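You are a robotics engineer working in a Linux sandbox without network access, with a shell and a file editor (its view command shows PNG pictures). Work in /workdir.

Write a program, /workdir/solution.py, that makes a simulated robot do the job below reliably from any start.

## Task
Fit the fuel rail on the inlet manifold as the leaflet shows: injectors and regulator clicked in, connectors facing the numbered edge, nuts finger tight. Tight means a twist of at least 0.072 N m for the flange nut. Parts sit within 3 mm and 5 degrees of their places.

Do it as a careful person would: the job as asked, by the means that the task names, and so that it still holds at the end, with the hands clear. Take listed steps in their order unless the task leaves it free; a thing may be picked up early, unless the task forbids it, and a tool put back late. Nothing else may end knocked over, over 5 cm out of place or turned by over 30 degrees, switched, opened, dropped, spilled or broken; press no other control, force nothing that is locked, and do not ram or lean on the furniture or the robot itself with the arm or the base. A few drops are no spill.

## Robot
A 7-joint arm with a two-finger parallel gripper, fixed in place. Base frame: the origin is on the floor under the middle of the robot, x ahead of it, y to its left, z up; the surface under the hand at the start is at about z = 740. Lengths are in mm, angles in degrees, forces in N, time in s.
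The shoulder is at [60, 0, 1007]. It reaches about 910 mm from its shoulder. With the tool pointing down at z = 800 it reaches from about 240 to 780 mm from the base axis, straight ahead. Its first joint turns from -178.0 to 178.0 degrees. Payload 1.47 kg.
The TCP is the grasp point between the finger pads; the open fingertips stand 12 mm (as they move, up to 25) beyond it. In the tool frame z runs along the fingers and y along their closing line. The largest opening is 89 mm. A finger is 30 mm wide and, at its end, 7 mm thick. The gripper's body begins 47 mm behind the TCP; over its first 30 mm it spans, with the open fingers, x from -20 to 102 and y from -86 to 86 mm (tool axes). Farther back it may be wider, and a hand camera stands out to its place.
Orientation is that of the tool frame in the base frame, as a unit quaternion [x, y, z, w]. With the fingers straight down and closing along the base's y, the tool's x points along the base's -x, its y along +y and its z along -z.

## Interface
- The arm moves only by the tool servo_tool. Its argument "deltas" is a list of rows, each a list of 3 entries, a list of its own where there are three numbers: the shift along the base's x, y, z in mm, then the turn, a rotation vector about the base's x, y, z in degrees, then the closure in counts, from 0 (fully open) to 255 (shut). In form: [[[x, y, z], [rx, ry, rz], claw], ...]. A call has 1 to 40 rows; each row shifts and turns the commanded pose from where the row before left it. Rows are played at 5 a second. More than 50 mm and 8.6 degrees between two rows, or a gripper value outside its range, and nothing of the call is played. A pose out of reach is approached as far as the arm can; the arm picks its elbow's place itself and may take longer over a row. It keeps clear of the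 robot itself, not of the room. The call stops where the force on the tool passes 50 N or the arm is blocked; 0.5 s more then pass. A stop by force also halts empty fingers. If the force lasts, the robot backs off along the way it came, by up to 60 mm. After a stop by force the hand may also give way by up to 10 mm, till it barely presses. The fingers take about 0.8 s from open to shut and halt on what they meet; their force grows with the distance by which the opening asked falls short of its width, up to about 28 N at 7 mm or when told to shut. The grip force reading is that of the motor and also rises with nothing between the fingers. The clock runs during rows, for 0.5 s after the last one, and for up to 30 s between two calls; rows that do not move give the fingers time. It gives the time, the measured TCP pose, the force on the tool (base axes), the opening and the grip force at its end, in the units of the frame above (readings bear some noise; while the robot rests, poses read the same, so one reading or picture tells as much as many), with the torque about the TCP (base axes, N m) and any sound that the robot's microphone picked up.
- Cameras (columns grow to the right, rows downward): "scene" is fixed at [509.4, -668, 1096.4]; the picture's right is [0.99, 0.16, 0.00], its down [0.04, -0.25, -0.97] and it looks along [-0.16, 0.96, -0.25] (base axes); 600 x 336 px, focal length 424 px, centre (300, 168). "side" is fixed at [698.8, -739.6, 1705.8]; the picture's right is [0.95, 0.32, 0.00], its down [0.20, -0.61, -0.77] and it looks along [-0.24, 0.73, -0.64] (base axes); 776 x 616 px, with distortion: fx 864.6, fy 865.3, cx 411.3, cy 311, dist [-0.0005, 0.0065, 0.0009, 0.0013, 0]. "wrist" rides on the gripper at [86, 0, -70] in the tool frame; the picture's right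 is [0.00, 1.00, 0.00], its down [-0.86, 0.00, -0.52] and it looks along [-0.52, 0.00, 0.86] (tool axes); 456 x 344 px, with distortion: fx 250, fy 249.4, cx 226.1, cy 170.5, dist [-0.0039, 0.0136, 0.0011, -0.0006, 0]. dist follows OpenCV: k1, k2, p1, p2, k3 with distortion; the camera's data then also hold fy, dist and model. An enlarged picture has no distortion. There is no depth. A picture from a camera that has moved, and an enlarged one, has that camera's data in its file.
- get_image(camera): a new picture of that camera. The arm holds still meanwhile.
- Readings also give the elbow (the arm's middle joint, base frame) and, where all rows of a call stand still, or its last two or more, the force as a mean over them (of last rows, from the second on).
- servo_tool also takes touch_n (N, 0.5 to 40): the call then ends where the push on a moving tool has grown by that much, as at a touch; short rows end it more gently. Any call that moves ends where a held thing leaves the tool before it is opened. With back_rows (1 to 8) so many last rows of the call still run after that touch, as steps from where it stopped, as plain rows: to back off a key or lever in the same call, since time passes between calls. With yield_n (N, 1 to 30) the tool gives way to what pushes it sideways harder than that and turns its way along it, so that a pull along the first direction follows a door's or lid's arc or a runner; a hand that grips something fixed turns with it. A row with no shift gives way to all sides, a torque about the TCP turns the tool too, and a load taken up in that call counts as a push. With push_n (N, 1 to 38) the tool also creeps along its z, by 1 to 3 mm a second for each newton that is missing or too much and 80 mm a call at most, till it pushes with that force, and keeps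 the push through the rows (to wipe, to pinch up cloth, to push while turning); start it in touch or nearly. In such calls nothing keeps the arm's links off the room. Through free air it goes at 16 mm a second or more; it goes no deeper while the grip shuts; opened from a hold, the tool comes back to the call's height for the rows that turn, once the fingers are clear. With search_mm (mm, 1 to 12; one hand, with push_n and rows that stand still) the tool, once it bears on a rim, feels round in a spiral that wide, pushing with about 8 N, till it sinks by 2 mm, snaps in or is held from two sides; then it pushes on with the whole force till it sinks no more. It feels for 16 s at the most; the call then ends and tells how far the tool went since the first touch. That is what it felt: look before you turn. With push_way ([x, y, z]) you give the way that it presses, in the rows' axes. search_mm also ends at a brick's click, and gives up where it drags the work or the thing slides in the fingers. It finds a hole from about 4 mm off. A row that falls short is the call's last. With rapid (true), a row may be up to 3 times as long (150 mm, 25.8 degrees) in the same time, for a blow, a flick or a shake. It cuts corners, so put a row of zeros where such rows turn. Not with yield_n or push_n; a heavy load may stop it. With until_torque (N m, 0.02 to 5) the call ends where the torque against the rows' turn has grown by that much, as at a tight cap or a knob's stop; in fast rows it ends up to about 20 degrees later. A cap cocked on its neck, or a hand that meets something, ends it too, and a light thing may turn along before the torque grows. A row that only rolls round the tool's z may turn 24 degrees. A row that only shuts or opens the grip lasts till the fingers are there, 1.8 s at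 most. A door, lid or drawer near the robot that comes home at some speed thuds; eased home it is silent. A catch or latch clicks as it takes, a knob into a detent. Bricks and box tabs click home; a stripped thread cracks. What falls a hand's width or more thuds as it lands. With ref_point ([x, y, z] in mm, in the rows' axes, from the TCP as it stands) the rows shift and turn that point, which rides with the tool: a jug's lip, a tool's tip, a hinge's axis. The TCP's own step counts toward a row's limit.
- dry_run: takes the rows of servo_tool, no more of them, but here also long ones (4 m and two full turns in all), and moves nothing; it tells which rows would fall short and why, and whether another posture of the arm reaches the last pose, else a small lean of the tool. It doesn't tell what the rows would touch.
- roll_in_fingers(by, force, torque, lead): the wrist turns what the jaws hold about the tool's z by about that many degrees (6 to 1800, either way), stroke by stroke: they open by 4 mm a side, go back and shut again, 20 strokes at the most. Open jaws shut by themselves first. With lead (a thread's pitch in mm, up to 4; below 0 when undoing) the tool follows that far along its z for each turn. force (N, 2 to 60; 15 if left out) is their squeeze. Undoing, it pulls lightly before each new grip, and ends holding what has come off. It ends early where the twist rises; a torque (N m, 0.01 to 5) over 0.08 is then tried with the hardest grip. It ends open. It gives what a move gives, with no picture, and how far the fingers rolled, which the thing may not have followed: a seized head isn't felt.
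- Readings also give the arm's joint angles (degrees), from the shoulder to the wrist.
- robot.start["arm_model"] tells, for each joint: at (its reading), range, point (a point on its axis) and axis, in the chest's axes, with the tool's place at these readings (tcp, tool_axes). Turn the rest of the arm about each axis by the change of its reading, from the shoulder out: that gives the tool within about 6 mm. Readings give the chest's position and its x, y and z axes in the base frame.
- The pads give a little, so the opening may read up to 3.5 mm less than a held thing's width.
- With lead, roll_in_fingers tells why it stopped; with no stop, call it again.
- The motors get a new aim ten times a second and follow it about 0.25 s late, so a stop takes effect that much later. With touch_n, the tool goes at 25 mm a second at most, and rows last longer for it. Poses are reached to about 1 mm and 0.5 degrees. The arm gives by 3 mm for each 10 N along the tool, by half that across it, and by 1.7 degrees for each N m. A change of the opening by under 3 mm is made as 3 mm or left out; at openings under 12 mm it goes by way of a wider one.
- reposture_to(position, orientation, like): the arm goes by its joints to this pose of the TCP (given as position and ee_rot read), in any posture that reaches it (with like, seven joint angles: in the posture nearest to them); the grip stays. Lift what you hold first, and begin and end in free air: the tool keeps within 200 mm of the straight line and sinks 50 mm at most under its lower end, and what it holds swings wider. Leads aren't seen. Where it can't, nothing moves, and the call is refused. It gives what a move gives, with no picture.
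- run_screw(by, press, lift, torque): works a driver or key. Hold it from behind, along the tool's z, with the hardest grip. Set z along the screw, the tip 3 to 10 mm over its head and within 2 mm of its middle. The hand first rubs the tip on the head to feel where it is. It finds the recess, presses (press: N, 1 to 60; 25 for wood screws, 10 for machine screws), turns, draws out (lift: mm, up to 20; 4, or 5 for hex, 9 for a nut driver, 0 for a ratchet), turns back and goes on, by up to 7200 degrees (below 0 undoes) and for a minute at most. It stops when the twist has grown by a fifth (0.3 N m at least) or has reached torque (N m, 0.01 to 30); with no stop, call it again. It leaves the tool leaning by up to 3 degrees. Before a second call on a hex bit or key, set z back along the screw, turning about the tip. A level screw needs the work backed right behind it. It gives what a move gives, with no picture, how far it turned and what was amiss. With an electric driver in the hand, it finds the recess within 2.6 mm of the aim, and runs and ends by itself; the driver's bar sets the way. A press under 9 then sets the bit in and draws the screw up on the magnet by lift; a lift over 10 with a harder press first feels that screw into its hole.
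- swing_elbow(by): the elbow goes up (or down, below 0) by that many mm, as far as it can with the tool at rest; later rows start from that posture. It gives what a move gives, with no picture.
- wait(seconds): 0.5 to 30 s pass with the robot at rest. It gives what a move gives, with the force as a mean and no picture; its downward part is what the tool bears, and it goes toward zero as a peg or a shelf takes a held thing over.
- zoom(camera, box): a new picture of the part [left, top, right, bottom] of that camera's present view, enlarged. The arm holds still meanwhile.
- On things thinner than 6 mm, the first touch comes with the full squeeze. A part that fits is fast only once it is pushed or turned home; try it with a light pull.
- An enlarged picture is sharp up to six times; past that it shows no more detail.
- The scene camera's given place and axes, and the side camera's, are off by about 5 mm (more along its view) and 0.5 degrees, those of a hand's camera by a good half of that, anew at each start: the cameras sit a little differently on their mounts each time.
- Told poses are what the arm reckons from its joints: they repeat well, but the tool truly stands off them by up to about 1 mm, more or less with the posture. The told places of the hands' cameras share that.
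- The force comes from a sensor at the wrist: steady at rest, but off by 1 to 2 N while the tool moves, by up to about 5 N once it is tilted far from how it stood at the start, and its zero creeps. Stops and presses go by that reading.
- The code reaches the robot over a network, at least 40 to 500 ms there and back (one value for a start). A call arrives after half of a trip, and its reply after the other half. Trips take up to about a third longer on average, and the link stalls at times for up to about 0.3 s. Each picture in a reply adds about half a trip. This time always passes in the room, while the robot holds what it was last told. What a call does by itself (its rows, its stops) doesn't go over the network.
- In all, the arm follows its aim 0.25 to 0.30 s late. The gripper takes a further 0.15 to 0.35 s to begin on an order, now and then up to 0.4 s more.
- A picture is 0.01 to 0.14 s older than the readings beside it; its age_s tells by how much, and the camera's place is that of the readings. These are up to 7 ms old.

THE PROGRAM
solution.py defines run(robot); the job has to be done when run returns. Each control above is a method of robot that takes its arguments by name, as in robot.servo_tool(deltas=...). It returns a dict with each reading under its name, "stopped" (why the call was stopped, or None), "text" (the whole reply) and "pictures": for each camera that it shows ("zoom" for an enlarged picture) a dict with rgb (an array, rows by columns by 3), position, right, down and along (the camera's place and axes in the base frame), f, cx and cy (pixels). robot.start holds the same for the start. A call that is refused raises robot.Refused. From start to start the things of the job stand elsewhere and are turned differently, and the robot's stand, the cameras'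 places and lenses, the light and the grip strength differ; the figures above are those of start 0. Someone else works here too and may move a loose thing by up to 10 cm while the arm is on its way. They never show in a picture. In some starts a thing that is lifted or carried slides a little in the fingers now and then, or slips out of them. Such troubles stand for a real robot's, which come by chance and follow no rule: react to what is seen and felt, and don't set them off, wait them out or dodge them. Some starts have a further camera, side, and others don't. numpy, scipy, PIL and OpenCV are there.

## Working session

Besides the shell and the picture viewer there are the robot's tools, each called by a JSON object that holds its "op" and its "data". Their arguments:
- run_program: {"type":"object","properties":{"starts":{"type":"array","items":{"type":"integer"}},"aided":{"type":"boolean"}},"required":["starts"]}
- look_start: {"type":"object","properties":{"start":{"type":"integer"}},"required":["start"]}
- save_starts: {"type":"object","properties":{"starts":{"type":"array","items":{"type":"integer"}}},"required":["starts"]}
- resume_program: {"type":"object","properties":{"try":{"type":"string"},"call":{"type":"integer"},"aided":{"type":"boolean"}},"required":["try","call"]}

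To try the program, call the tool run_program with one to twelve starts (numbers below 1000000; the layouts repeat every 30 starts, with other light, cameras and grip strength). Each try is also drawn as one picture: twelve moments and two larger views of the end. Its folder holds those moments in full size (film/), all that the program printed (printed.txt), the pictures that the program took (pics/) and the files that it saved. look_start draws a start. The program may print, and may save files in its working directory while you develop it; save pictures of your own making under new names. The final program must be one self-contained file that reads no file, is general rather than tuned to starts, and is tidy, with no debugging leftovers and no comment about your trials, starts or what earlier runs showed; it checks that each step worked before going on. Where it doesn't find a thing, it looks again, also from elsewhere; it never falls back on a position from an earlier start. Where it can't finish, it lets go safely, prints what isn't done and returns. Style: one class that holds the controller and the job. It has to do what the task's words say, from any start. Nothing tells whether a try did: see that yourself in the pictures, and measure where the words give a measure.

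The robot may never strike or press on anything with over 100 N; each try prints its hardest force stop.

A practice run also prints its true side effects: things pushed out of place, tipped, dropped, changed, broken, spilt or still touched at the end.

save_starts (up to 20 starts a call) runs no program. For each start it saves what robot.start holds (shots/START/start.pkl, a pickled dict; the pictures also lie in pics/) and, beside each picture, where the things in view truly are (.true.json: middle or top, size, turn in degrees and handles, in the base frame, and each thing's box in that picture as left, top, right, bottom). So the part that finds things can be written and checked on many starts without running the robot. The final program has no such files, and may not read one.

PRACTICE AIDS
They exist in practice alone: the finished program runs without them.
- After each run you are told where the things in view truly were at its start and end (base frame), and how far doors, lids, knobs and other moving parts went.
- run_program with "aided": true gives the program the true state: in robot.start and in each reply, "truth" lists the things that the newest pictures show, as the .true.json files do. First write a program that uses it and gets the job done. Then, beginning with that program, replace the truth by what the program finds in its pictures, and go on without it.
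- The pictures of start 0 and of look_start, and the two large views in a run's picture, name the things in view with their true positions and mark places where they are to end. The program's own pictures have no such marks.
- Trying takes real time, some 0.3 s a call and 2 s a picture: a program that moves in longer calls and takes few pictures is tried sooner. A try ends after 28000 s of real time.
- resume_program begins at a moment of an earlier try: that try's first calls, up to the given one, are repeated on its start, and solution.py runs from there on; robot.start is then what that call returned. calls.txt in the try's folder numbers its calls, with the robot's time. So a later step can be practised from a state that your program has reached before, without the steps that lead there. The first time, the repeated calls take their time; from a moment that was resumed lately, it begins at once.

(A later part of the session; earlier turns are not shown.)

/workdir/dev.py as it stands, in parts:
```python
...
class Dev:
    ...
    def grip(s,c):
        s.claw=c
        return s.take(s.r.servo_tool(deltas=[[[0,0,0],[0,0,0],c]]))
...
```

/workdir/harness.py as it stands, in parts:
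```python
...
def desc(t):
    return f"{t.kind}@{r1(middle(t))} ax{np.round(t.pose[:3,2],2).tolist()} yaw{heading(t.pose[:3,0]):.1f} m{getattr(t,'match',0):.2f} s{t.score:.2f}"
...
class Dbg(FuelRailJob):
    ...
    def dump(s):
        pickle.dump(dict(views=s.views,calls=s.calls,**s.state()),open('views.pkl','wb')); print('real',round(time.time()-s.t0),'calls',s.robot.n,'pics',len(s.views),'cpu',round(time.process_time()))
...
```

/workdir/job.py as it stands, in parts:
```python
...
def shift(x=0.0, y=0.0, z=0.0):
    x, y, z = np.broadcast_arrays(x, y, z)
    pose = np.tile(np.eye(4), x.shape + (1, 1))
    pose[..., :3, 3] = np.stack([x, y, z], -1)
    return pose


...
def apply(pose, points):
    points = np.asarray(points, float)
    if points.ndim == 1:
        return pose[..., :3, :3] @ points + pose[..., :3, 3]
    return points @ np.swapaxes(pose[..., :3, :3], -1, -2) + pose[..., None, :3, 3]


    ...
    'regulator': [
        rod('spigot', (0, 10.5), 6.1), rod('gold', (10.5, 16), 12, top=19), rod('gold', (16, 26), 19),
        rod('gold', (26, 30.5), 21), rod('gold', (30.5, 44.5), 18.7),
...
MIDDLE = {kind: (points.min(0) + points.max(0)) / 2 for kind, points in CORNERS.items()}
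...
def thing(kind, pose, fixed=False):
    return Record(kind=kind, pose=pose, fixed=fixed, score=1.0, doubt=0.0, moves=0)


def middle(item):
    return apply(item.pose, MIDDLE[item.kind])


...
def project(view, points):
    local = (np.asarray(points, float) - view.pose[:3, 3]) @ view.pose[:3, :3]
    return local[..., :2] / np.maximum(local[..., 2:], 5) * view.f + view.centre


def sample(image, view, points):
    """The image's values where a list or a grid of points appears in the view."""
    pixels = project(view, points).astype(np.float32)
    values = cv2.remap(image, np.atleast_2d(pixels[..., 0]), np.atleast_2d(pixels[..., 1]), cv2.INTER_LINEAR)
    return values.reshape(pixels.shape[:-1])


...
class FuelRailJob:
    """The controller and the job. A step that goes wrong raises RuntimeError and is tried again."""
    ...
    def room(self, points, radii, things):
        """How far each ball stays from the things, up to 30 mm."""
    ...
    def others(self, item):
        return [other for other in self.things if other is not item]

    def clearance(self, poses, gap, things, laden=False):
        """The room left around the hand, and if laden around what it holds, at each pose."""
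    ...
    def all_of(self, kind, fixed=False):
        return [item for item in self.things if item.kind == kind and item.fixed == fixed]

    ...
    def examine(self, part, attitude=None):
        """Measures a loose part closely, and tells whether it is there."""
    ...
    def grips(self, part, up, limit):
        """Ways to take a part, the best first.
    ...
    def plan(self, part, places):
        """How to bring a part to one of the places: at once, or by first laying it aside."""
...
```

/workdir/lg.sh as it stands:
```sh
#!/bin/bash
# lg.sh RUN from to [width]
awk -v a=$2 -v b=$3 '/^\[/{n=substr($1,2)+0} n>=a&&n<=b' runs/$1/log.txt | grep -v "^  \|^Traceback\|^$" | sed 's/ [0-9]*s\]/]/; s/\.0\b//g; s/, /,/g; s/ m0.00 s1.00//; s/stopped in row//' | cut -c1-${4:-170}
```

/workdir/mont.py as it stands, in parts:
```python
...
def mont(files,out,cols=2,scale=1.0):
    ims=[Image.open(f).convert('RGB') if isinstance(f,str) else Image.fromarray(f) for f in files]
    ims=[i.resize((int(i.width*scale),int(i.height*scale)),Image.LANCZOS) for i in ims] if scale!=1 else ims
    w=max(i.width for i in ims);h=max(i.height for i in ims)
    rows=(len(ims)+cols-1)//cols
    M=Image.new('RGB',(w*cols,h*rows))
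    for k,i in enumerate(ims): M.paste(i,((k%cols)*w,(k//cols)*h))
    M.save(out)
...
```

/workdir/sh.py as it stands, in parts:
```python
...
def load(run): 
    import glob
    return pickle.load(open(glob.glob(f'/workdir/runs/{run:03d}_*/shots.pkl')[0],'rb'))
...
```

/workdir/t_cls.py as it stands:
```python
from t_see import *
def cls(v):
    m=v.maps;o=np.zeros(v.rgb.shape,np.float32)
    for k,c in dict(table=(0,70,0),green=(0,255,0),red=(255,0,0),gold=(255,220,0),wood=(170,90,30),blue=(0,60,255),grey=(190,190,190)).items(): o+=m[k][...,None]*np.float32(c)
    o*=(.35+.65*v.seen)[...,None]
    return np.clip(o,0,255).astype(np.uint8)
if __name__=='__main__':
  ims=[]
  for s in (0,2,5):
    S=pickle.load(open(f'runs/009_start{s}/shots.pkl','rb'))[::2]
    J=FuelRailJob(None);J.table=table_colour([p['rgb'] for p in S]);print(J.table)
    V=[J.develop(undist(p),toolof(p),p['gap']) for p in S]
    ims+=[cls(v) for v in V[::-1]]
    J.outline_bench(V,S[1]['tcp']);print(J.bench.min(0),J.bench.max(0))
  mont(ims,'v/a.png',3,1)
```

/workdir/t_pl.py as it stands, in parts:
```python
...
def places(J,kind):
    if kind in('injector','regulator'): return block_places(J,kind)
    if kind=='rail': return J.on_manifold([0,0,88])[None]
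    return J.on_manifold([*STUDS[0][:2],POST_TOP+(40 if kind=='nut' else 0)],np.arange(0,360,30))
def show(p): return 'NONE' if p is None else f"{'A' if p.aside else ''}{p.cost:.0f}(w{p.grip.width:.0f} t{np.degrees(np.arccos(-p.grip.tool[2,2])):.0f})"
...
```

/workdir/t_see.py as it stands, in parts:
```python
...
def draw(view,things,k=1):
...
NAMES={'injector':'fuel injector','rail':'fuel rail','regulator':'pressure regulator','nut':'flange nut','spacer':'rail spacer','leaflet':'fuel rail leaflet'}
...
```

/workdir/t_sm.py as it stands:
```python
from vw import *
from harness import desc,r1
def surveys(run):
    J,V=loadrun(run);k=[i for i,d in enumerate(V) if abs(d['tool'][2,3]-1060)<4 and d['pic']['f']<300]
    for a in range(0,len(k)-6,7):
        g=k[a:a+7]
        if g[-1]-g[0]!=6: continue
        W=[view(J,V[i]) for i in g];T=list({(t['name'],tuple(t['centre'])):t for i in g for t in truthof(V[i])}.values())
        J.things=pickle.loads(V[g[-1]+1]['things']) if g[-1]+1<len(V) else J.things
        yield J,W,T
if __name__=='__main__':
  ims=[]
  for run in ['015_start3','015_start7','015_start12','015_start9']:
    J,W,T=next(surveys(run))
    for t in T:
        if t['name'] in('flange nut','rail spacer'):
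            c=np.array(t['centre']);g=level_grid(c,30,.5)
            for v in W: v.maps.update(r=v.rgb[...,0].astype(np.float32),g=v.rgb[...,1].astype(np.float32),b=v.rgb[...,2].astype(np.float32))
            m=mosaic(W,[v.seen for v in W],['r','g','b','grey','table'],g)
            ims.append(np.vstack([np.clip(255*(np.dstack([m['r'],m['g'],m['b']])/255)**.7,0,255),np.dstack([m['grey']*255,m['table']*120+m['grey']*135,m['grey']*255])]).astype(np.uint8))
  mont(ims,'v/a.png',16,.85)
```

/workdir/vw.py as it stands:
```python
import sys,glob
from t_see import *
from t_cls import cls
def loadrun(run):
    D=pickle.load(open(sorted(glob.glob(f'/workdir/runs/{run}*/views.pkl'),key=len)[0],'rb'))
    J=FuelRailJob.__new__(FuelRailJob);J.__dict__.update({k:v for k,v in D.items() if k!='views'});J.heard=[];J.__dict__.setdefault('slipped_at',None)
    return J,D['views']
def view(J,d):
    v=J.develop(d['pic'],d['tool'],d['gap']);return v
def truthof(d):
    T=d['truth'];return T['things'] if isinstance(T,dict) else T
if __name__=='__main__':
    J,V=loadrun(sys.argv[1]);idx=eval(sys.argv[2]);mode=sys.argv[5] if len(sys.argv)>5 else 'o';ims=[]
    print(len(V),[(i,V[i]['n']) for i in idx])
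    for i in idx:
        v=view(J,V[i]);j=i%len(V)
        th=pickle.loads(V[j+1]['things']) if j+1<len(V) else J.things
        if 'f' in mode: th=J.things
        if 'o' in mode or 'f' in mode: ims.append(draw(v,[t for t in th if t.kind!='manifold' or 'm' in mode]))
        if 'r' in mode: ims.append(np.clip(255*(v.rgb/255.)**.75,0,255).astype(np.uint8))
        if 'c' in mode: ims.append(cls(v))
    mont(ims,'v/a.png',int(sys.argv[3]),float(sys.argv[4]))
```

View /workdir/v/a.png

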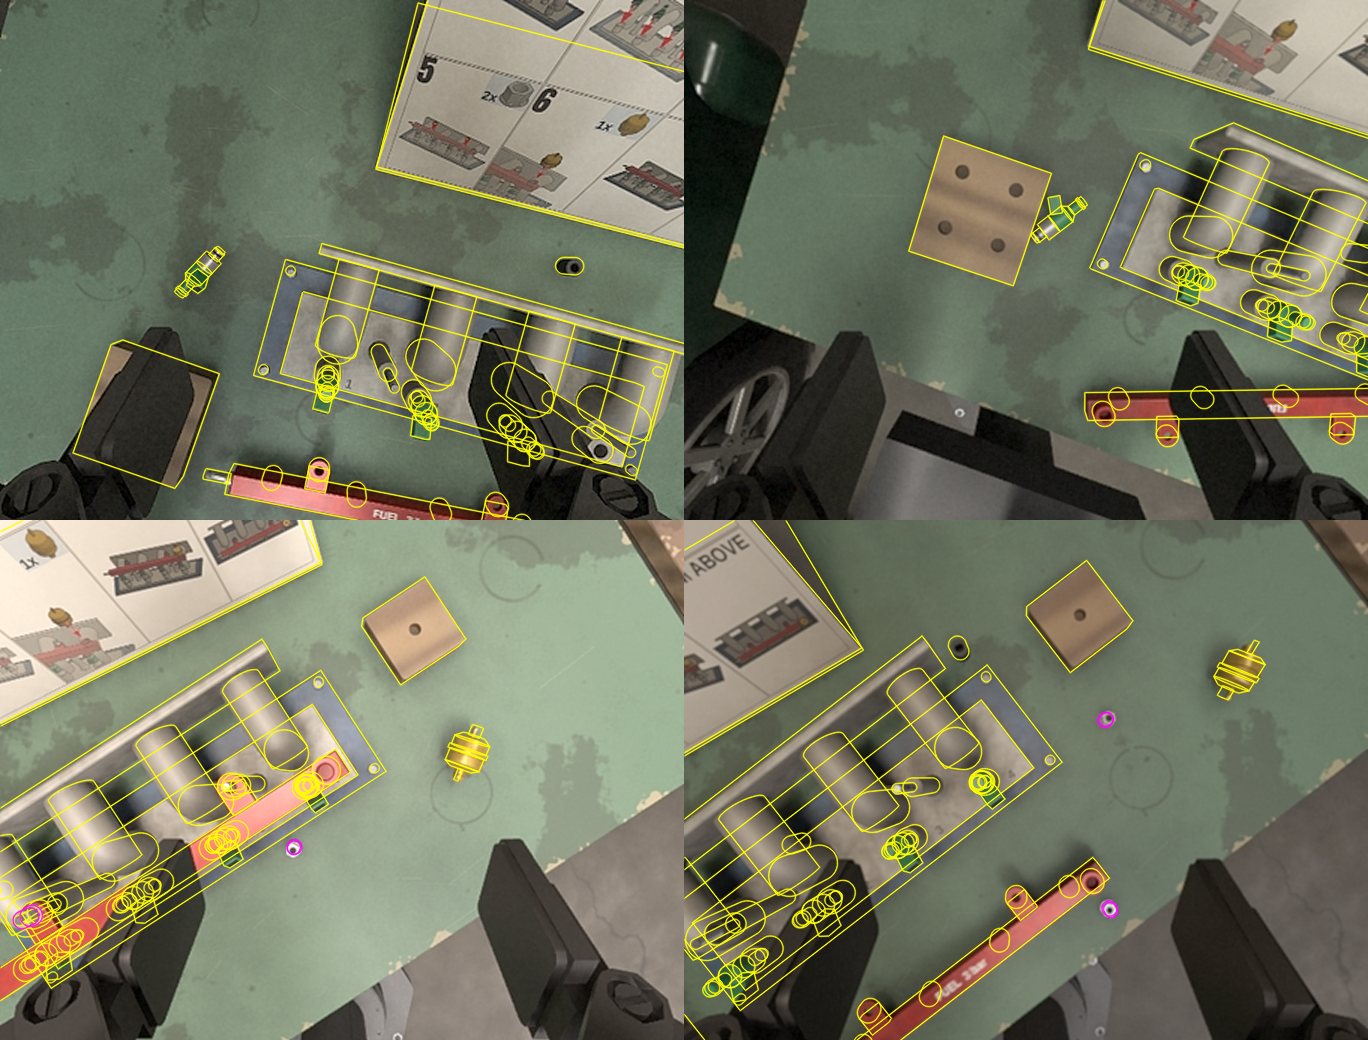

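```bash
cd /workdir; cat > t_a.py <<'E'
from t_pl import *
def at(run,n):
    J,V=loadrun(run);k=max(i for i,d in enumerate(V) if d['n']<=n);J.things=pickle.loads(V[k+1]['things']);J.misses=[];return J
if __name__=='__main__':
  J=at('022_start61',320);p,=J.all_of('injector');p.moves=0;P=places(J,'injector');print(len(P),np.round(p.pose,2)[:3])
  G=J.grips(p,p.pose[:3,2],61);print('61 grips',len(G),[(round(g.cost),g.width,r1(g.tool[:3,2])) for g in G[:3]])
  G=J.grips(p,UP,61);print({g.width:round(g.cost) for g in G[::-1]})
  J=at('022_start70',211);p,=J.all_of('injector');p.moves=0;print('70',len(J.grips(p,UP,180)),J.room(apply(p.pose,CORNERS['injector']),0,J.others(p)).min())
  J=at('022_start71',452);p=J.all_of('nut')[0];p.moves=0;print('71',desc(p),r1(apply(inv(J.manifold.pose),middle(p))),len(J.grips(p,UP,180)),len(J.grips(p,UP,61)))
  J=at('022_start68',395);p=min(J.all_of('spacer'),key=lambda t:t.doubt);p.moves=0;pl=J.plan(p,places(J,'spacer'));print('68',desc(p),r1(apply(inv(J.manifold.pose),middle(p))),show(pl))
  T=inv(J.manifold.pose)@pl.grip.tool;print(np.round(T,2)[:3],pl.grip.gap,J.clearance(pl.grip.tool[None],pl.grip.gap,J.others(p)))
  for n,r in J.calls:
    if n in(346,347,348,349,396,397,398,399,445,446,499,500,797,901): print(n,r1(apply(inv(J.manifold.pose),r['position'])),r['contact_force'],r['moment'],r1(r['joint angles']),str(r['stopped'])[:30])
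E
python3 t_a.py
```

```text
90 [[-2.4000e-01 -1.7000e-01 -9.6000e-01  2.6248e+02]
 [ 7.8000e-01  5.5000e-01 -2.9000e-01  6.0617e+02]
 [ 5.7000e-01 -8.2000e-01 -0.0000e+00  7.5051e+02]]
61 grips 12 [(25, 21, [0.5, 0.2, -0.9]), (26, 21, [0.5, -0.0, -0.9]), (26, 21, [0.5, -0.0, -0.9])]
{67: 11, 21: 12}
70 0 0.8433148346678081
71 nut@[571.3, 165.0, 745.0] ax[0.0, 0.0, 1.0] yaw0.0 m0.00 s1.00 [87.7, -50.8, 5.1] 0 0
68 spacer@[700.7, -408.4, 750.0] ax[0.0, 0.0, 1.0] yaw0.0 m0.00 s1.00 [208.3, 129.4, 9.9] A61(w19 t30)
[[  0.43  -0.87  -0.25 213.37]
 [ -0.75  -0.5    0.43 120.52]
 [ -0.5    0.    -0.87  30.63]] 26 [3.63499248]
346 [229.3, 51.4, 162.3] [-0.2, -0.6, 1.1] [0.12, 0.01, 0.02] [-26.8, 41.0, -15.9, 75.1, 15.6, 50.9, -13.9] None
347 [214.6, 119.7, 72.1] [-1.2, -2.5, 0.5] [0.09, -0.03, 0.05] [-34.8, 67.2, -15.2, 44.5, 47.2, 66.0, 91.5] None
348 [214.6, 120.1, 70.6] [0.1, -2.9, 0.7] [0.05, 0.05, 0.04] [-34.9, 67.6, -15.1, 44.0, 47.0, 66.0, 91.6] stopped in row 2: the force on
349 [214.6, 119.2, 67.5] [-0.2, -3.0, -0.7] [0.04, 0.04, 0.08] [-34.6, 66.8, -14.9, 46.0, 47.4, 64.7, 90.5] stopped in row 3: the force on
396 [126.3, 119.5, 162.1] [0.4, -0.2, 0.8] [0.04, 0.1, -0.01] [-20.1, 41.0, -10.1, 74.3, 7.2, 50.6, 1.6] None
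397 [214.4, 119.6, 70.9] [0.0, -2.5, 0.3] [0.0, 0.06, 0.04] [-47.3, 65.9, 15.2, 48.2, 17.4, 58.1, -80.6] None
398 [213.8, 120.2, 64.8] [-0.2, -3.1, -0.4] [0.0, 0.05, 0.04] [-47.2, 66.3, 15.2, 48.6, 17.5, 57.2, -80.9] stopped in row 2: the force on
399 [213.7, 120.3, 61.7] [-0.7, -3.4, -0.7] [0.0, 0.04, 0.06] [-47.0, 66.7, 14.9, 47.9, 17.3, 57.5, -80.1] stopped in row 3: the force on
445 [215.7, 119.9, 66.3] [-0.7, -2.4, -0.6] [0.05, -0.02, 0.06] [-57.0, 67.3, 25.3, 56.2, 32.9, 52.5, -97.9] stopped in row 2: the force on
446 [215.5, 119.1, 64.8] [-0.6, -3.8, -1.2] [0.11, -0.05, 0.11] [-57.2, 67.1, 25.3, 56.7, 32.9, 52.2, -98.1] stopped in row 3: the force on
499 [124.9, 120.3, 162.0] [0.3, -0.6, 0.7] [0.1, 0.08, 0.01] [-36.2, 41.1, 13.5, 74.8, -13.3, 50.3, 12.5] None
500 [212.4, 119.9, 112.3] [-0.2, -0.6, 0.7] [0.06, 0.02, 0.03] [-44.4, 63.6, 8.6, 44.5, 23.2, 64.6, 99.8] stopped in row 23: the force o
797 [213.6, 118.4, 111.3] [-0.9, -0.1, 2.7] [0.03, -0.01, -0.05] [-58.1, 62.3, 26.0, 58.6, 33.0, 54.2, -95.8] stopped in row 21: the force o
901 [213.1, 119.6, 112.4] [-1.4, 0.4, 2.9] [-0.04, 0.12, -0.01] [-42.5, 62.7, 3.8, 45.7, 28.0, 64.3, 98.7] stopped in row 23: the force o
```

```bash
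cd /workdir; cat > t_b.py <<'E'
from t_pl import *
J,V=loadrun('022_start68');ims=[]
c=apply(J.manifold.pose,[190,122,70])
W=[(d['n'],view(J,d)) for d in V if d['n']<460]
W=[(n,v) for n,v in W if (abs(project(v,c)-v.centre)<[200,150]).all() and sample(v.seen,v,c[None])[0]>.5]
W.sort(key=lambda nv:norm(nv[1].pose[:3,3]-c)/nv[1].f)
for n,v in W[:1]+W[2:9]:
    k=min(8,2.2*norm(v.pose[:3,3]-c)/v.f*1.3);im=np.pad(draw(v,[J.manifold],k),((200,200),(200,200),(0,0)));u=np.int32(project(v,c)*k);ims.append(im[u[1]+30:u[1]+370,u[0]+30:u[0]+370]);print(n,r1(apply(inv(J.manifold.pose),v.pose[:3,3])))
mont(ims,'v/a.png',4,1)
E
python3 t_b.py
```

```text
13 [-9.9, 12.6, 280.3]
358 [176.1, -17.9, 420.7]
287 [176.1, -18.1, 420.7]
407 [64.7, 49.3, 421.3]
456 [-15.5, 80.2, 420.7]
454 [271.0, -106.6, 420.4]
11 [-148.7, -44.9, 280.9]
```

View /workdir/v/a.png

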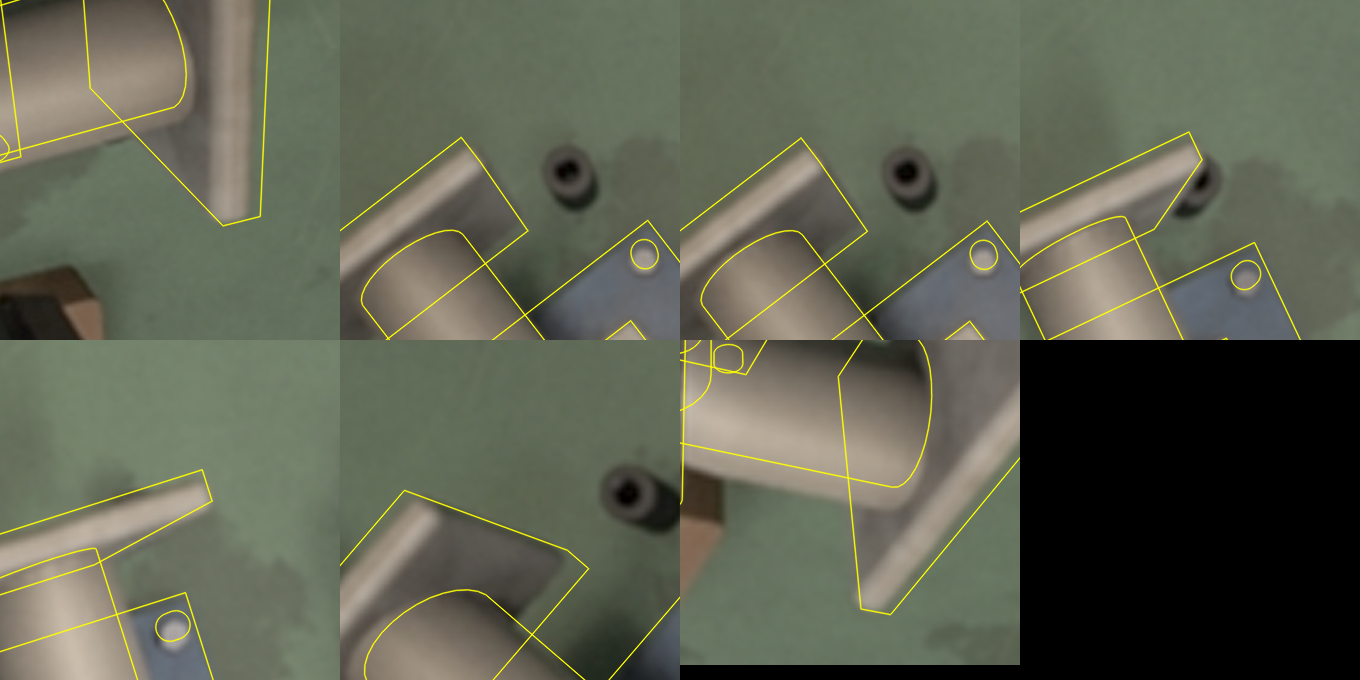

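```bash
cd /workdir; f(){ ./lg.sh $1 $2 $3 150 | grep -v "find_ring\|survey\|plan \|>>\|  off\|pull"; echo; }; f 022_start60 405 530; f 022_start60 850 890;  f 022_start63 36 75;  f 022_start63 270 320; f 022_start63 590 612; f 022_start64 290 395; f 022_start66 300 350
```

```text
[411] examine True injector@[639.8,21.3,766.5] ax[-0.49,0.73,-0.48] yaw-132 m0.00 s0.80 T[-1.5,-2.5,-1.6] y-146 t118
[416] take injector gap 21.6 w 21 cost 6.3 z [0.07,0.46,-0.89] err [1.2,-1.4,2.8]
[421] put_down [-0.1,0.4,0.3]
[426] examine True injector@[641,26.3,759.4] ax[-0.62,0.75,-0.24] yaw42.3 m0.00 s0.42 T[6.2,-5.8,-7.7] y-142 t118
[431] take injector gap 21.2 w 21 cost 15.8 z [0.43,-0.51,-0.74] err [0.5,0,-0.4]
[435]   ins [ 0.5  0.5 16.5] [-0.2  0.3  0. ] [-0.8,1.5,0.7]
[436]   ins [ 0.8  0.8 16.4] [-0.   0.2  0.1] [-1,1,6.6]
[437]   ins [ 2.2  6.4 16.4] [0.3 0.3 0. ] [-2.1,1.7,5.6]
[438]   ins [ 3.1  5.8 16.3] [0.3 0.2 0. ] [-1.6,1.9,5.7]
[438] Trying again: the injector did not go into its place.
[442]    !  5: the held thing left the tool; the commande None [] [634.9,28.1,815.9] F [-0.3,-0.2,-0.5] gap 0
[442] Trying again: stopped on the way:  5: the held thing left the tool; the commanded pose is now the measured one.
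[474] examine True injector@[651.9,-4.4,760.3] ax[-0.47,0.74,0.48] yaw-147.5 m0.71 s0.94 T[0.1,0.3,0.4] y-147 t62
[480] take injector gap 21.2 w 21 cost 6.2 z [0.36,-0.56,-0.74] err [-0,-0.4,-0.1]
[484]   ins [-0.3 -0.4  0.4] [ 0.   0.  -0.1] [-0.2,0.2,0.1]
[493] standing injector@[190.1,564.4,782.9] ax[-0,-0,1] yaw89.4 m0.00 s0.86 T[0.2,-0.3,0.1] y90 t0
[499] take injector gap 21.2 w 21 cost 3.1 z [0,0,-1] err [0.1,0.4,0.1]
[503]   ins [ 0.7  0.4 17.8] [-0.   0.1 -0. ] [-0.8,0.2,-0.2]
[504]   ins [ 0.6  0.2 17.8] [ 0.  -0.1 -0. ] [-1.4,-0.4,4.6]
[505]   ins [-2.8 -3.5 11.8] [-1.2  0.6  0.1] [0,0.3,0]
[506]   ins [-2.7 -3.4 11.8] [-1.5  0.9  0.1] [-1.5,-0.6,6.5]
[506] Trying again: the injector did not go into its place.
[512] put_down [0.2,1,6]

[855] standing regulator@[694.1,164.7,782.3] ax[-0,0,1] yaw73 m0.00 s0.70 T[-0.1,-1.7,-0.3] y-107 t163
[861] take regulator gap 42.1 w 42 cost 1.8 z [0,-0,-1] err [0.1,0.3,-0.6]
[864]   ins [0.1 0.6 9.9] [0.1 0.1 0. ] [-0.3,1.2,-0.5]
[865]   ins [1.4 0.6 9.8] [0.2 0.2 0. ] [-1.2,0.8,5.8]
[866]   ins [ 1.2  5.9 -2.1] [ 1.4 -1.3  0.7] [-1.1,1.1,0.3]
[867]   press False [ 5.1  4.5 -8.1] [ 0.7 -1.1 -0. ] [-1.2,2.4,18] [-0.06,-0.07,-0.02]
[876]   press False [  0.5   0.2 -29.4] [-0.3  0.5  0. ] [-2.1,-0.2,32.1] [-0.18,0.07,0]
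[883] standing None T[97.6,-32.8,-131.5] y176 t95
[883] Trying again: the regulator is not in its place.

[44] examine True injector@[355.5,476.1,750.9] ax[0.91,-0.4,-0] yaw66.1 m0.88 s0.87 T[-0.6,-0,0.1] y67 t90
[50] Trying again: the fingers missed the injector.

[272] examine True injector@[346.6,564.5,750.5] ax[0.85,-0.53,-0] yaw57.9 m0.73 s0.89 T[-0.7,-1,-0.3] y58 t90
[279] take injector gap 37.8 w 37.4 cost 8.9 z [-0.66,0.4,-0.64] err [-0.4,-0.1,-0.2]
[282]   ins [ 0.6  0.2 20.3] [-0.  -0.1  0.2] [-0.6,0.3,1]
[283]   ins [ 1.2  0.6 19.8] [0.1 0.5 0.2] [-0.2,0.4,6.4]
[284]   ins [-3.7  0.1 11.7] [ 0.4  0.3 -0.3] [-0.6,1,1.8]
[285]   ins [-3.6  0.2 11.6] [ 0.4  0.4 -0.2] [-1.2,-0.1,5]
[285] Trying again: the injector did not go into its place.
[291] put_down [0.7,0.1,5.1]
[317] examine True injector@[423.7,-338.3,750.5] ax[0.76,0.65,0] yaw130.7 m0.92 s0.90 T[0.2,-0.4,0.4] y131 t90

[590]   ins [ 1.1 -0.4 -0.8] [ 0.6 -0.4  0.3] [-1.6,-0.5,5.8]
[597] standing regulator@[600.3,-179.4,782.3] ax[-0,-0,1] yaw63.5 m0.00 s0.82 T[0.7,0.4,-0.3] y-123 t0
[603] take regulator gap 41.6 w 42 cost 2 z [0,0,-1] err [0.2,-0.1,-0.2]
[604]    !  4: the held thing left the tool; the commande None [] [600.2,-179,829.6] F [-0.4,0.3,0.2] gap 30.4
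[604] Trying again: the regulator slipped.
[607]    !  18: the held thing left the tool; the command None [] [481.2,-267.9,827] F [-0.4,0.1,0.4] gap 0
[607] Trying again: stopped on the way:  18: the held thing left the tool; the commanded pose is now the measured one.

[291] examine False spacer@[285.2,271.8,750] ax[0,0,1] yaw0 T[267.8,-125.8,93] y142 t0
[297] examine False spacer@[334.7,649.8,750] ax[0,0,1] yaw0 T[218.3,-503.8,93] y142 t0
[302] examine True nut@[780.9,-197.9,745] ax[0,0,1] yaw0 T[0.1,0.9,0] y153 t0
[309] examine True spacer@[630.7,-160.5,750] ax[0,0,1] yaw0 T[0.3,0.5,0] y-164 t0
[311]    !  3: the held thing left the tool; the commande None [] [588.8,-108.6,881.2] F [-0.2,-0.7,0.1] gap 32.8
[311] Trying again: stopped on the way:  3: the held thing left the tool; the commanded pose is now the measured one.
[337] spacer_on False
[344] examine False spacer@[295.7,-202.2,750] ax[0,0,1] yaw0 T[335.3,42.2,0] y-164 t0
[349] examine True nut@[781.1,-197.5,745] ax[0,0,1] yaw0 T[-0.1,0.5,0] y153 t0
[354] examine True spacer@[630.6,-160.6,750] ax[0,0,1] yaw0 T[0.4,0.6,0] y-164 t0
[358] Trying again: the fingers met something beside the part.
[383] spacer_on False
[391] examine True nut@[576.3,-399.2,745] ax[0,0,1] yaw0 T[0.7,0.2,0] y117 t0

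[302] spacer_on False
[310] examine True spacer@[446.3,263,750] ax[0,0,1] yaw0 T[0.7,0,0] y-102 t0
[317] Trying again: the fingers missed the spacer.
[344] spacer_on False
```

```bash
cd /workdir; grep -c posture runs/022*/log.txt | tr '\n' ' '; grep -h "press False" runs/01[6-9]*/log.txt runs/022*/log.txt | cut -c1-100; grep -h "standing reg" runs/022*/log.txt | grep -o " s0\.[0-9]* \|t[0-9]*$" | tr -d '\n'; echo; grep -h "standing inj" runs/022*/log.txt | grep -o " s0\.[0-9]* " | sort | uniq -c | tr -d '\n'; cat > t_b.py <<'E'
from t_pl import *
ims=[]
for run,n in (('022_start60',855),('022_start63',597),('021_start7',1533)):
    J,V=loadrun(run)
    for d in [d for d in V if d['n']<=n][-2:]:
        v=view(J,d);ims+=[draw(v,[]),cls(v)]
mont(ims,'v/a.png',4,.6)
J,V=loadrun('022_start64')
for n,r in J.calls:
    if n in(308,309,310,311,355,356,357,358): print(n,r1(apply(inv(J.manifold.pose),r['position'])),r['contact_force'],r['finger_gap'],np.round((inv(J.manifold.pose)[:3,:3]@Rotation.from_quat(r['ee_rot']).as_matrix()).T[1:],2).tolist(),str(r['stopped'])[:30])
E
python3 t_b.py
```

```text
runs/022_start60/log.txt:1 runs/022_start61/log.txt:0 runs/022_start62/log.txt:0 runs/022_start63/log.txt:0 runs/022_start64/log.txt:0 runs/022_start65/log.txt:0 runs/022_start66/log.txt:0 runs/022_start67/log.txt:0 runs/022_start68/log.txt:0 runs/022_start69/log.txt:1 runs/022_start70/log.txt:4 runs/022_start71/log.txt:0 [551 1253s]   press False [0.6 0.7 0.2] [-0.1  0.1 -0.1] [-1.6, -2.3, 10.7] [0.15, 0.22, 0.01]
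[949 2149s]   press False [-0.3 -0.1 -0.3] [ 0.4 -0.6 -0.6] [-3.3, -1.4, 21.0] [0.05, 0.17, 0.04]
[957 2166s]   press False [-0.4 -0.2 -0.1] [ 0.8 -1.3 -0. ] [-1.7, -1.6, 31.5] [0.06, 0.12, 0.03]
[419 808s]   press False [-0.1 -0.1 -0.1] [ 0.4 -0.5 -0.6] [-1.7, -1.1, 22.3] [-0.18, 0.12, 0.18]
[427 824s]   press False [ 0.  -0.3 -0.1] [ 1.1 -0.6 -0.1] [-1.3, -1.3, 31.3] [-0.16, 0.17, 0.0]
[778 1492s]   press False [0.1 0.1 0. ] [ 0.1 -0.1  0.1] [-2.2, 0.0, 11.4] [-0.01, 0.24, 0.06]
[865 1690s]   press False [ 0.4  0.2 -1.1] [ 0.1 -0.7 -0.1] [-1.3, -0.9, 9.9] [-0.16, 0.04, -0.01]
[648 1651s]   press False [ 0.1  0.3 -0.2] [ 0.2 -0.3  0.1] [-3.3, -2.5, 11.3] [-0.01, 0.15, 0.16]
[867 2375s]   press False [ 5.1  4.5 -8.1] [ 0.7 -1.1 -0. ] [-1.2, 2.4, 18.0] [-0.06, -0.07, -0.02]
[876 2394s]   press False [  0.5   0.2 -29.4] [-0.3  0.5  0. ] [-2.1, -0.2, 32.1] [-0.18, 0.07, 0.0]
[371 908s]   press False [0.2 0.2 0. ] [ 0.2 -0.2  0.1] [-3.4, -1.6, 10.7] [-0.07, 0.08, 0.22]
[467 1115s]   press False [ 0.6  0.  -1.2] [ 0.1  0.2 -0. ] [-2.8, -0.4, 11.3] [0.07, 0.04, 0.07]
[446 1262s]   press False [ 0.8 -0.2 -0.4] [ 0.2 -0.2  0. ] [-2.8, -0.6, 10.9] [0.32, 0.1, 0.15]
[334 847s]   press False [-0.1  0.  -0.1] [-0.1 -0.4 -0.2] [-1.4, -1.3, 11.6] [0.17, 0.27, 0.28]
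[382 1011s]   press False [ 0.1  0.3 -0.1] [ 0.2 -0.3  0. ] [-1.4, -2.3, 12.0] [-0.01, 0.13, 0.15]
[333 820s]   press False [ 0.5  0.  -0.1] [0. 0. 0.] [-2.5, 0.9, 10.1] [-0.15, 0.13, 0.02]
[357 876s]   press False [ 0.4  0.2 -0.3] [0.3 0.7 0.1] [-2.3, -2.7, 11.2] [-0.3, -0.11, 0.01]
[347 786s]   press False [0.1 0.  0. ] [ 0.3 -0.2  0.1] [-2.6, -1.6, 12.3] [-0.1, 0.33, 0.08]
 s0.70 t163 s0.81 t0 s0.79 t0 s0.85 t0 s0.78 t0 s0.82 t0 s0.81 t0 s0.78 t0 s0.82 t0 s0.79 t0 s0.82 t0 s0.80 t0 s0.83 t0 s0.83 t0 s0.81 t0 s0.77 t0 s0.78 t0 s0.80 t0
      1  s0.76       1  s0.79       2  s0.80       3  s0.81       6  s0.82       8  s0.83      12  s0.84      12  s0.85      16  s0.86      11  s0.87       8  s0.88       8  s0.89       5  s0.90       2  s0.91 308 [154.8, 63.6, 92.8] [-0.4, 0.1, 0.5] 88.8 [[0.96, -0.27, -0.0], [-0.0, -0.0, -1.0]] None
310 [142.7, 67.3, 98.0] [-0.3, 14.9, 8.8] 45.6 [[0.97, -0.25, -0.01], [-0.01, 0.01, -1.0]] None
311 [158.4, 68.1, 141.3] [-0.2, -0.7, 0.1] 32.8 [[0.96, -0.28, -0.0], [-0.01, -0.01, -1.0]] stopped in row 3: the held thi
355 [235.3, 41.8, 92.4] [-0.5, -0.4, 0.6] 33.6 [[0.96, -0.27, 0.0], [-0.0, -0.0, -1.0]] None
356 [217.3, 120.9, 71.6] [0.2, -2.3, 0.4] 33.3 [[0.87, -0.5, 0.0], [-0.18, -0.32, -0.93]] None
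357 [216.1, 122.0, 62.7] [0.9, -1.2, -0.7] 33.6 [[0.87, -0.5, -0.0], [-0.19, -0.32, -0.93]] stopped in row 2: the force on
358 [216.2, 121.9, 63.0] [0.9, -1.3, -0.7] 33.6 [[0.87, -0.5, -0.0], [-0.19, -0.32, -0.93]] stopped in row 2: the force on
```

View /workdir/v/a.png

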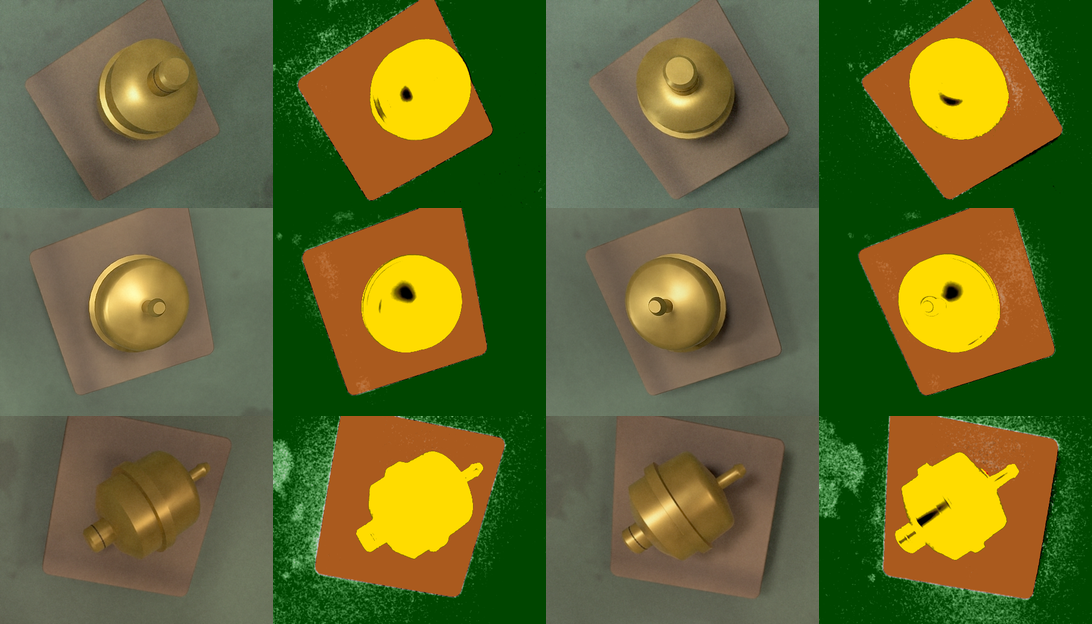

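```bash
cd /workdir; ./lg.sh 022_start60 825 856 160 | grep -v "find_ring\|  nut\|roll"; grep -h "examine True regulator" runs/01[5-9]*/log.txt runs/02*/log.txt | sed 's/.*examine True regulator@//; s/, /,/g' | awk '{print $2,$4,$5,$6,$7,$8}' | head -60
```

```text
[831] >> fit_regulator
[840] examine True regulator@[496.2,-0.7,761.4] ax[-0.73,-0.67,0.11] yaw-120.5 m0.70 s0.56 T[2.8,1.7,-0.4] y43 t90
[840]   plan 22.7 False
[845] take regulator gap 42.1 w 42 cost 14.2 z [0.51,0.44,-0.74] err [0.2,0.1,-0.1]
[848]   ins [0.7 0.2 3. ] [-0.1 -0.1 -0.3] [-0.3,1,-0.3]
[855] standing regulator@[694.1,164.7,782.3] ax[-0,0,1] yaw73 m0.00 s0.70 T[-0.1,-1.7,-0.3] y-107 t163
ax[0.73,0.68,-0.0] m0.76 s0.70 T[1.0,0.4,0.1] y43 t90
ax[-0.07,-1.0,-0.0] m0.72 s0.67 T[-0.4,0.4,0.0] y85 t90
ax[0.52,-0.83,0.21] m0.69 s0.72 T[0.7,-1.2,0.3] y1 t77
ax[0.45,0.88,0.17] m0.00 s0.65 T[-0.2,-0.1,-0.4] y114 t77
ax[0.73,0.68,0.0] m0.73 s0.71 T[1.0,0.3,0.1] y43 t90
ax[-0.56,-0.83,-0.0] m0.72 s0.67 T[-0.1,-0.4,0.0] y-124 t90
ax[0.69,-0.73,-0.0] m0.74 s0.70 T[-0.6,-0.9,0.0] y-47 t90
ax[0.88,0.47,-0.0] m0.74 s0.68 T[0.4,-0.6,0.0] y28 t90
ax[0.73,0.68,0.0] m0.73 s0.67 T[1.0,0.4,0.0] y43 t90
ax[-0.46,0.88,-0.1] m0.55 s0.72 T[0.8,-0.2,1.2] y109 t95
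ax[-0.55,-0.8,-0.22] m0.76 s0.67 T[0.4,-0.5,-1.3] y-82 t105
ax[-0.57,-0.82,0.0] m0.72 s0.68 T[0.7,-0.1,0.0] y146 t90
ax[0.69,-0.72,0.0] m0.74 s0.68 T[-0.6,-0.7,0.0] y-47 t90
ax[0.88,0.47,0.0] m0.74 s0.71 T[0.9,-0.5,0.0] y28 t90
ax[0.33,0.3,0.9] m0.83 s0.65 T[1.3,1.0,-3.1] y-64 t123
ax[0.33,0.37,0.87] m0.82 s0.62 T[0.7,1.4,-3.3] y-60 t120
ax[-0.85,-0.53,-0.0] m0.74 s0.67 T[0.1,-0.5,-0.1] y121 t90
ax[-0.85,-0.52,-0.0] m0.70 s0.69 T[-0.3,-0.8,-1.0] y122 t90
ax[-0.93,-0.29,0.22] m0.73 s0.72 T[0.4,-0.4,0.2] y88 t77
ax[-0.73,-0.67,0.11] m0.70 s0.56 T[2.8,1.7,-0.4] y43 t90
ax[0.28,-0.95,-0.12] m0.71 s0.67 T[0.8,-0.4,0.2] y176 t95
ax[-0.23,0.89,0.41] m0.74 s0.62 T[0.9,-2.8,-3.3] y-176 t105
ax[-0.73,-0.65,0.23] m0.75 s0.69 T[-0.0,0.0,-0.8] y144 t77
ax[-0.73,-0.65,0.21] m0.75 s0.68 T[-0.0,-0.0,-0.6] y144 t77
ax[-0.65,0.72,0.25] m0.00 s0.69 T[-0.1,-0.1,-1.1] y54 t77
ax[0.88,-0.48,-0.0] m0.74 s0.68 T[0.1,-0.3,0.0] y-29 t90
ax[0.02,-1.0,0.0] m0.00 s0.68 T[-0.2,-0.1,-1.0] y1 t90
ax[0.68,-0.73,0.0] m0.75 s0.67 T[0.6,-0.4,0.0] y-47 t90
ax[0.46,0.36,0.81] m0.75 s0.55 T[0.0,-1.4,-4.5] y-11 t49
ax[0.07,-0.77,0.64] m0.82 s0.75 T[0.5,-0.9,-1.4] y15 t50
ax[0.88,-0.48,-0.0] m0.72 s0.66 T[1.2,0.2,0.0] y-29 t90
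ax[0.07,0.99,-0.1] m0.72 s0.73 T[-0.8,0.8,0.1] y85 t90
ax[0.08,1.0,0.0] m0.00 s0.68 T[-0.5,0.2,-1.0] y-5 t90
ax[-0.23,0.97,0.0] m0.72 s0.69 T[0.3,-1.9,0.0] y-77 t90
ax[0.68,-0.73,-0.0] m0.00 s0.66 T[1.1,0.1,-1.0] y43 t90
ax[0.88,0.43,-0.22] m0.73 s0.73 T[-0.2,0.6,-1.3] y74 t104
ax[0.55,0.8,-0.23] m0.00 s0.66 T[-0.1,0.5,-1.3] y103 t104
ax[0.56,0.8,-0.23] m0.00 s0.72 T[-0.5,0.3,-1.3] y103 t104
ax[-0.99,0.13,-0.0] m0.73 s0.71 T[0.4,-0.1,0.1] y172 t90
ax[-0.8,0.6,-0.0] m0.00 s0.74 T[1.2,0.3,0.0] y53 t90
```

```bash
cd /workdir; cat > t_reg_data.py <<'E'
from vw import *
import re,os
out=[]
for run in sorted(os.listdir('runs')):
    if run[:3]<'016' or not os.path.exists(f'runs/{run}/views.pkl'): continue
    txt=open(f'runs/{run}/log.txt').read()
    F=re.findall(r'\[(\d+) \d+s\] (examine) \w+ (regulator|injector)@(\[.*?\])',txt)+re.findall(r'\[(\d+) \d+s\] (standing) (regulator)@(\[.*?\])',txt)
    if not F: continue
    J,V=loadrun(run)
    for n,what,kind,c in F:
        D=[d for d in V if d['n']<=int(n)][-2:];c=np.array(eval(c))
        if not D[-1]['truth']: continue
        T=[t for d in D for t in truthof(d) if t['name']==NAMES[kind] and norm(c[:2]-t['centre'][:2])<25]
        if kind=='injector' and T and T[0]['tilt']==90 and T[0]['centre'][2]<752: continue
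        out.append(dict(run=run[:3]+run[9:],n=n,what=what,kind=kind,D=[{k:d[k] for k in('pic','tool','gap','things')} for d in D],c=c,t=T[0] if T else None,mount=J.mount,table=J.table,bench=J.bench))
pickle.dump(out,open('v/reg.pkl','wb'));print(len(out))
E
python3 t_reg_data.py; sed -i "s/rod('spigot', (0, 10.5), 6.1)/rod('gold', (0, 10.5), 6.1)/" job.py; cat > t_b.py <<'E'
from t_pl import *
O=[o for o in pickle.load(open('v/reg.pkl','rb')) if o['kind']=='regulator' and o['what']=='examine' and o['t'] and o['t']['tilt']==90];J=FuelRailJob.__new__(FuelRailJob);ims=[]
for o in O[-4:-2]:
    J.mount,J.table,J.bench=o['mount'],o['table'],o['bench'];J.things=pickle.loads(o['D'][0]['things']);W=[view(J,d) for d in o['D']]
    J.look=lambda *a,**k:W;p=thing('regulator',shift(*o['c']-MIDDLE['regulator']));print(J.examine(p),desc(p))
    ims+=[draw(v,[p],2)[100:-100,200:-200] for v in W]
mont(ims,'v/a.png',2,1)
E
python3 t_b.py
```

```text
146
True regulator@[728.0, 269.3, 761.0] ax[0.22, -0.97, 0.0] yaw-167.1 m0.00 s0.73
True regulator@[560.0, 73.8, 760.9] ax[0.68, -0.73, -0.0] yaw43.0 m0.00 s0.66
```

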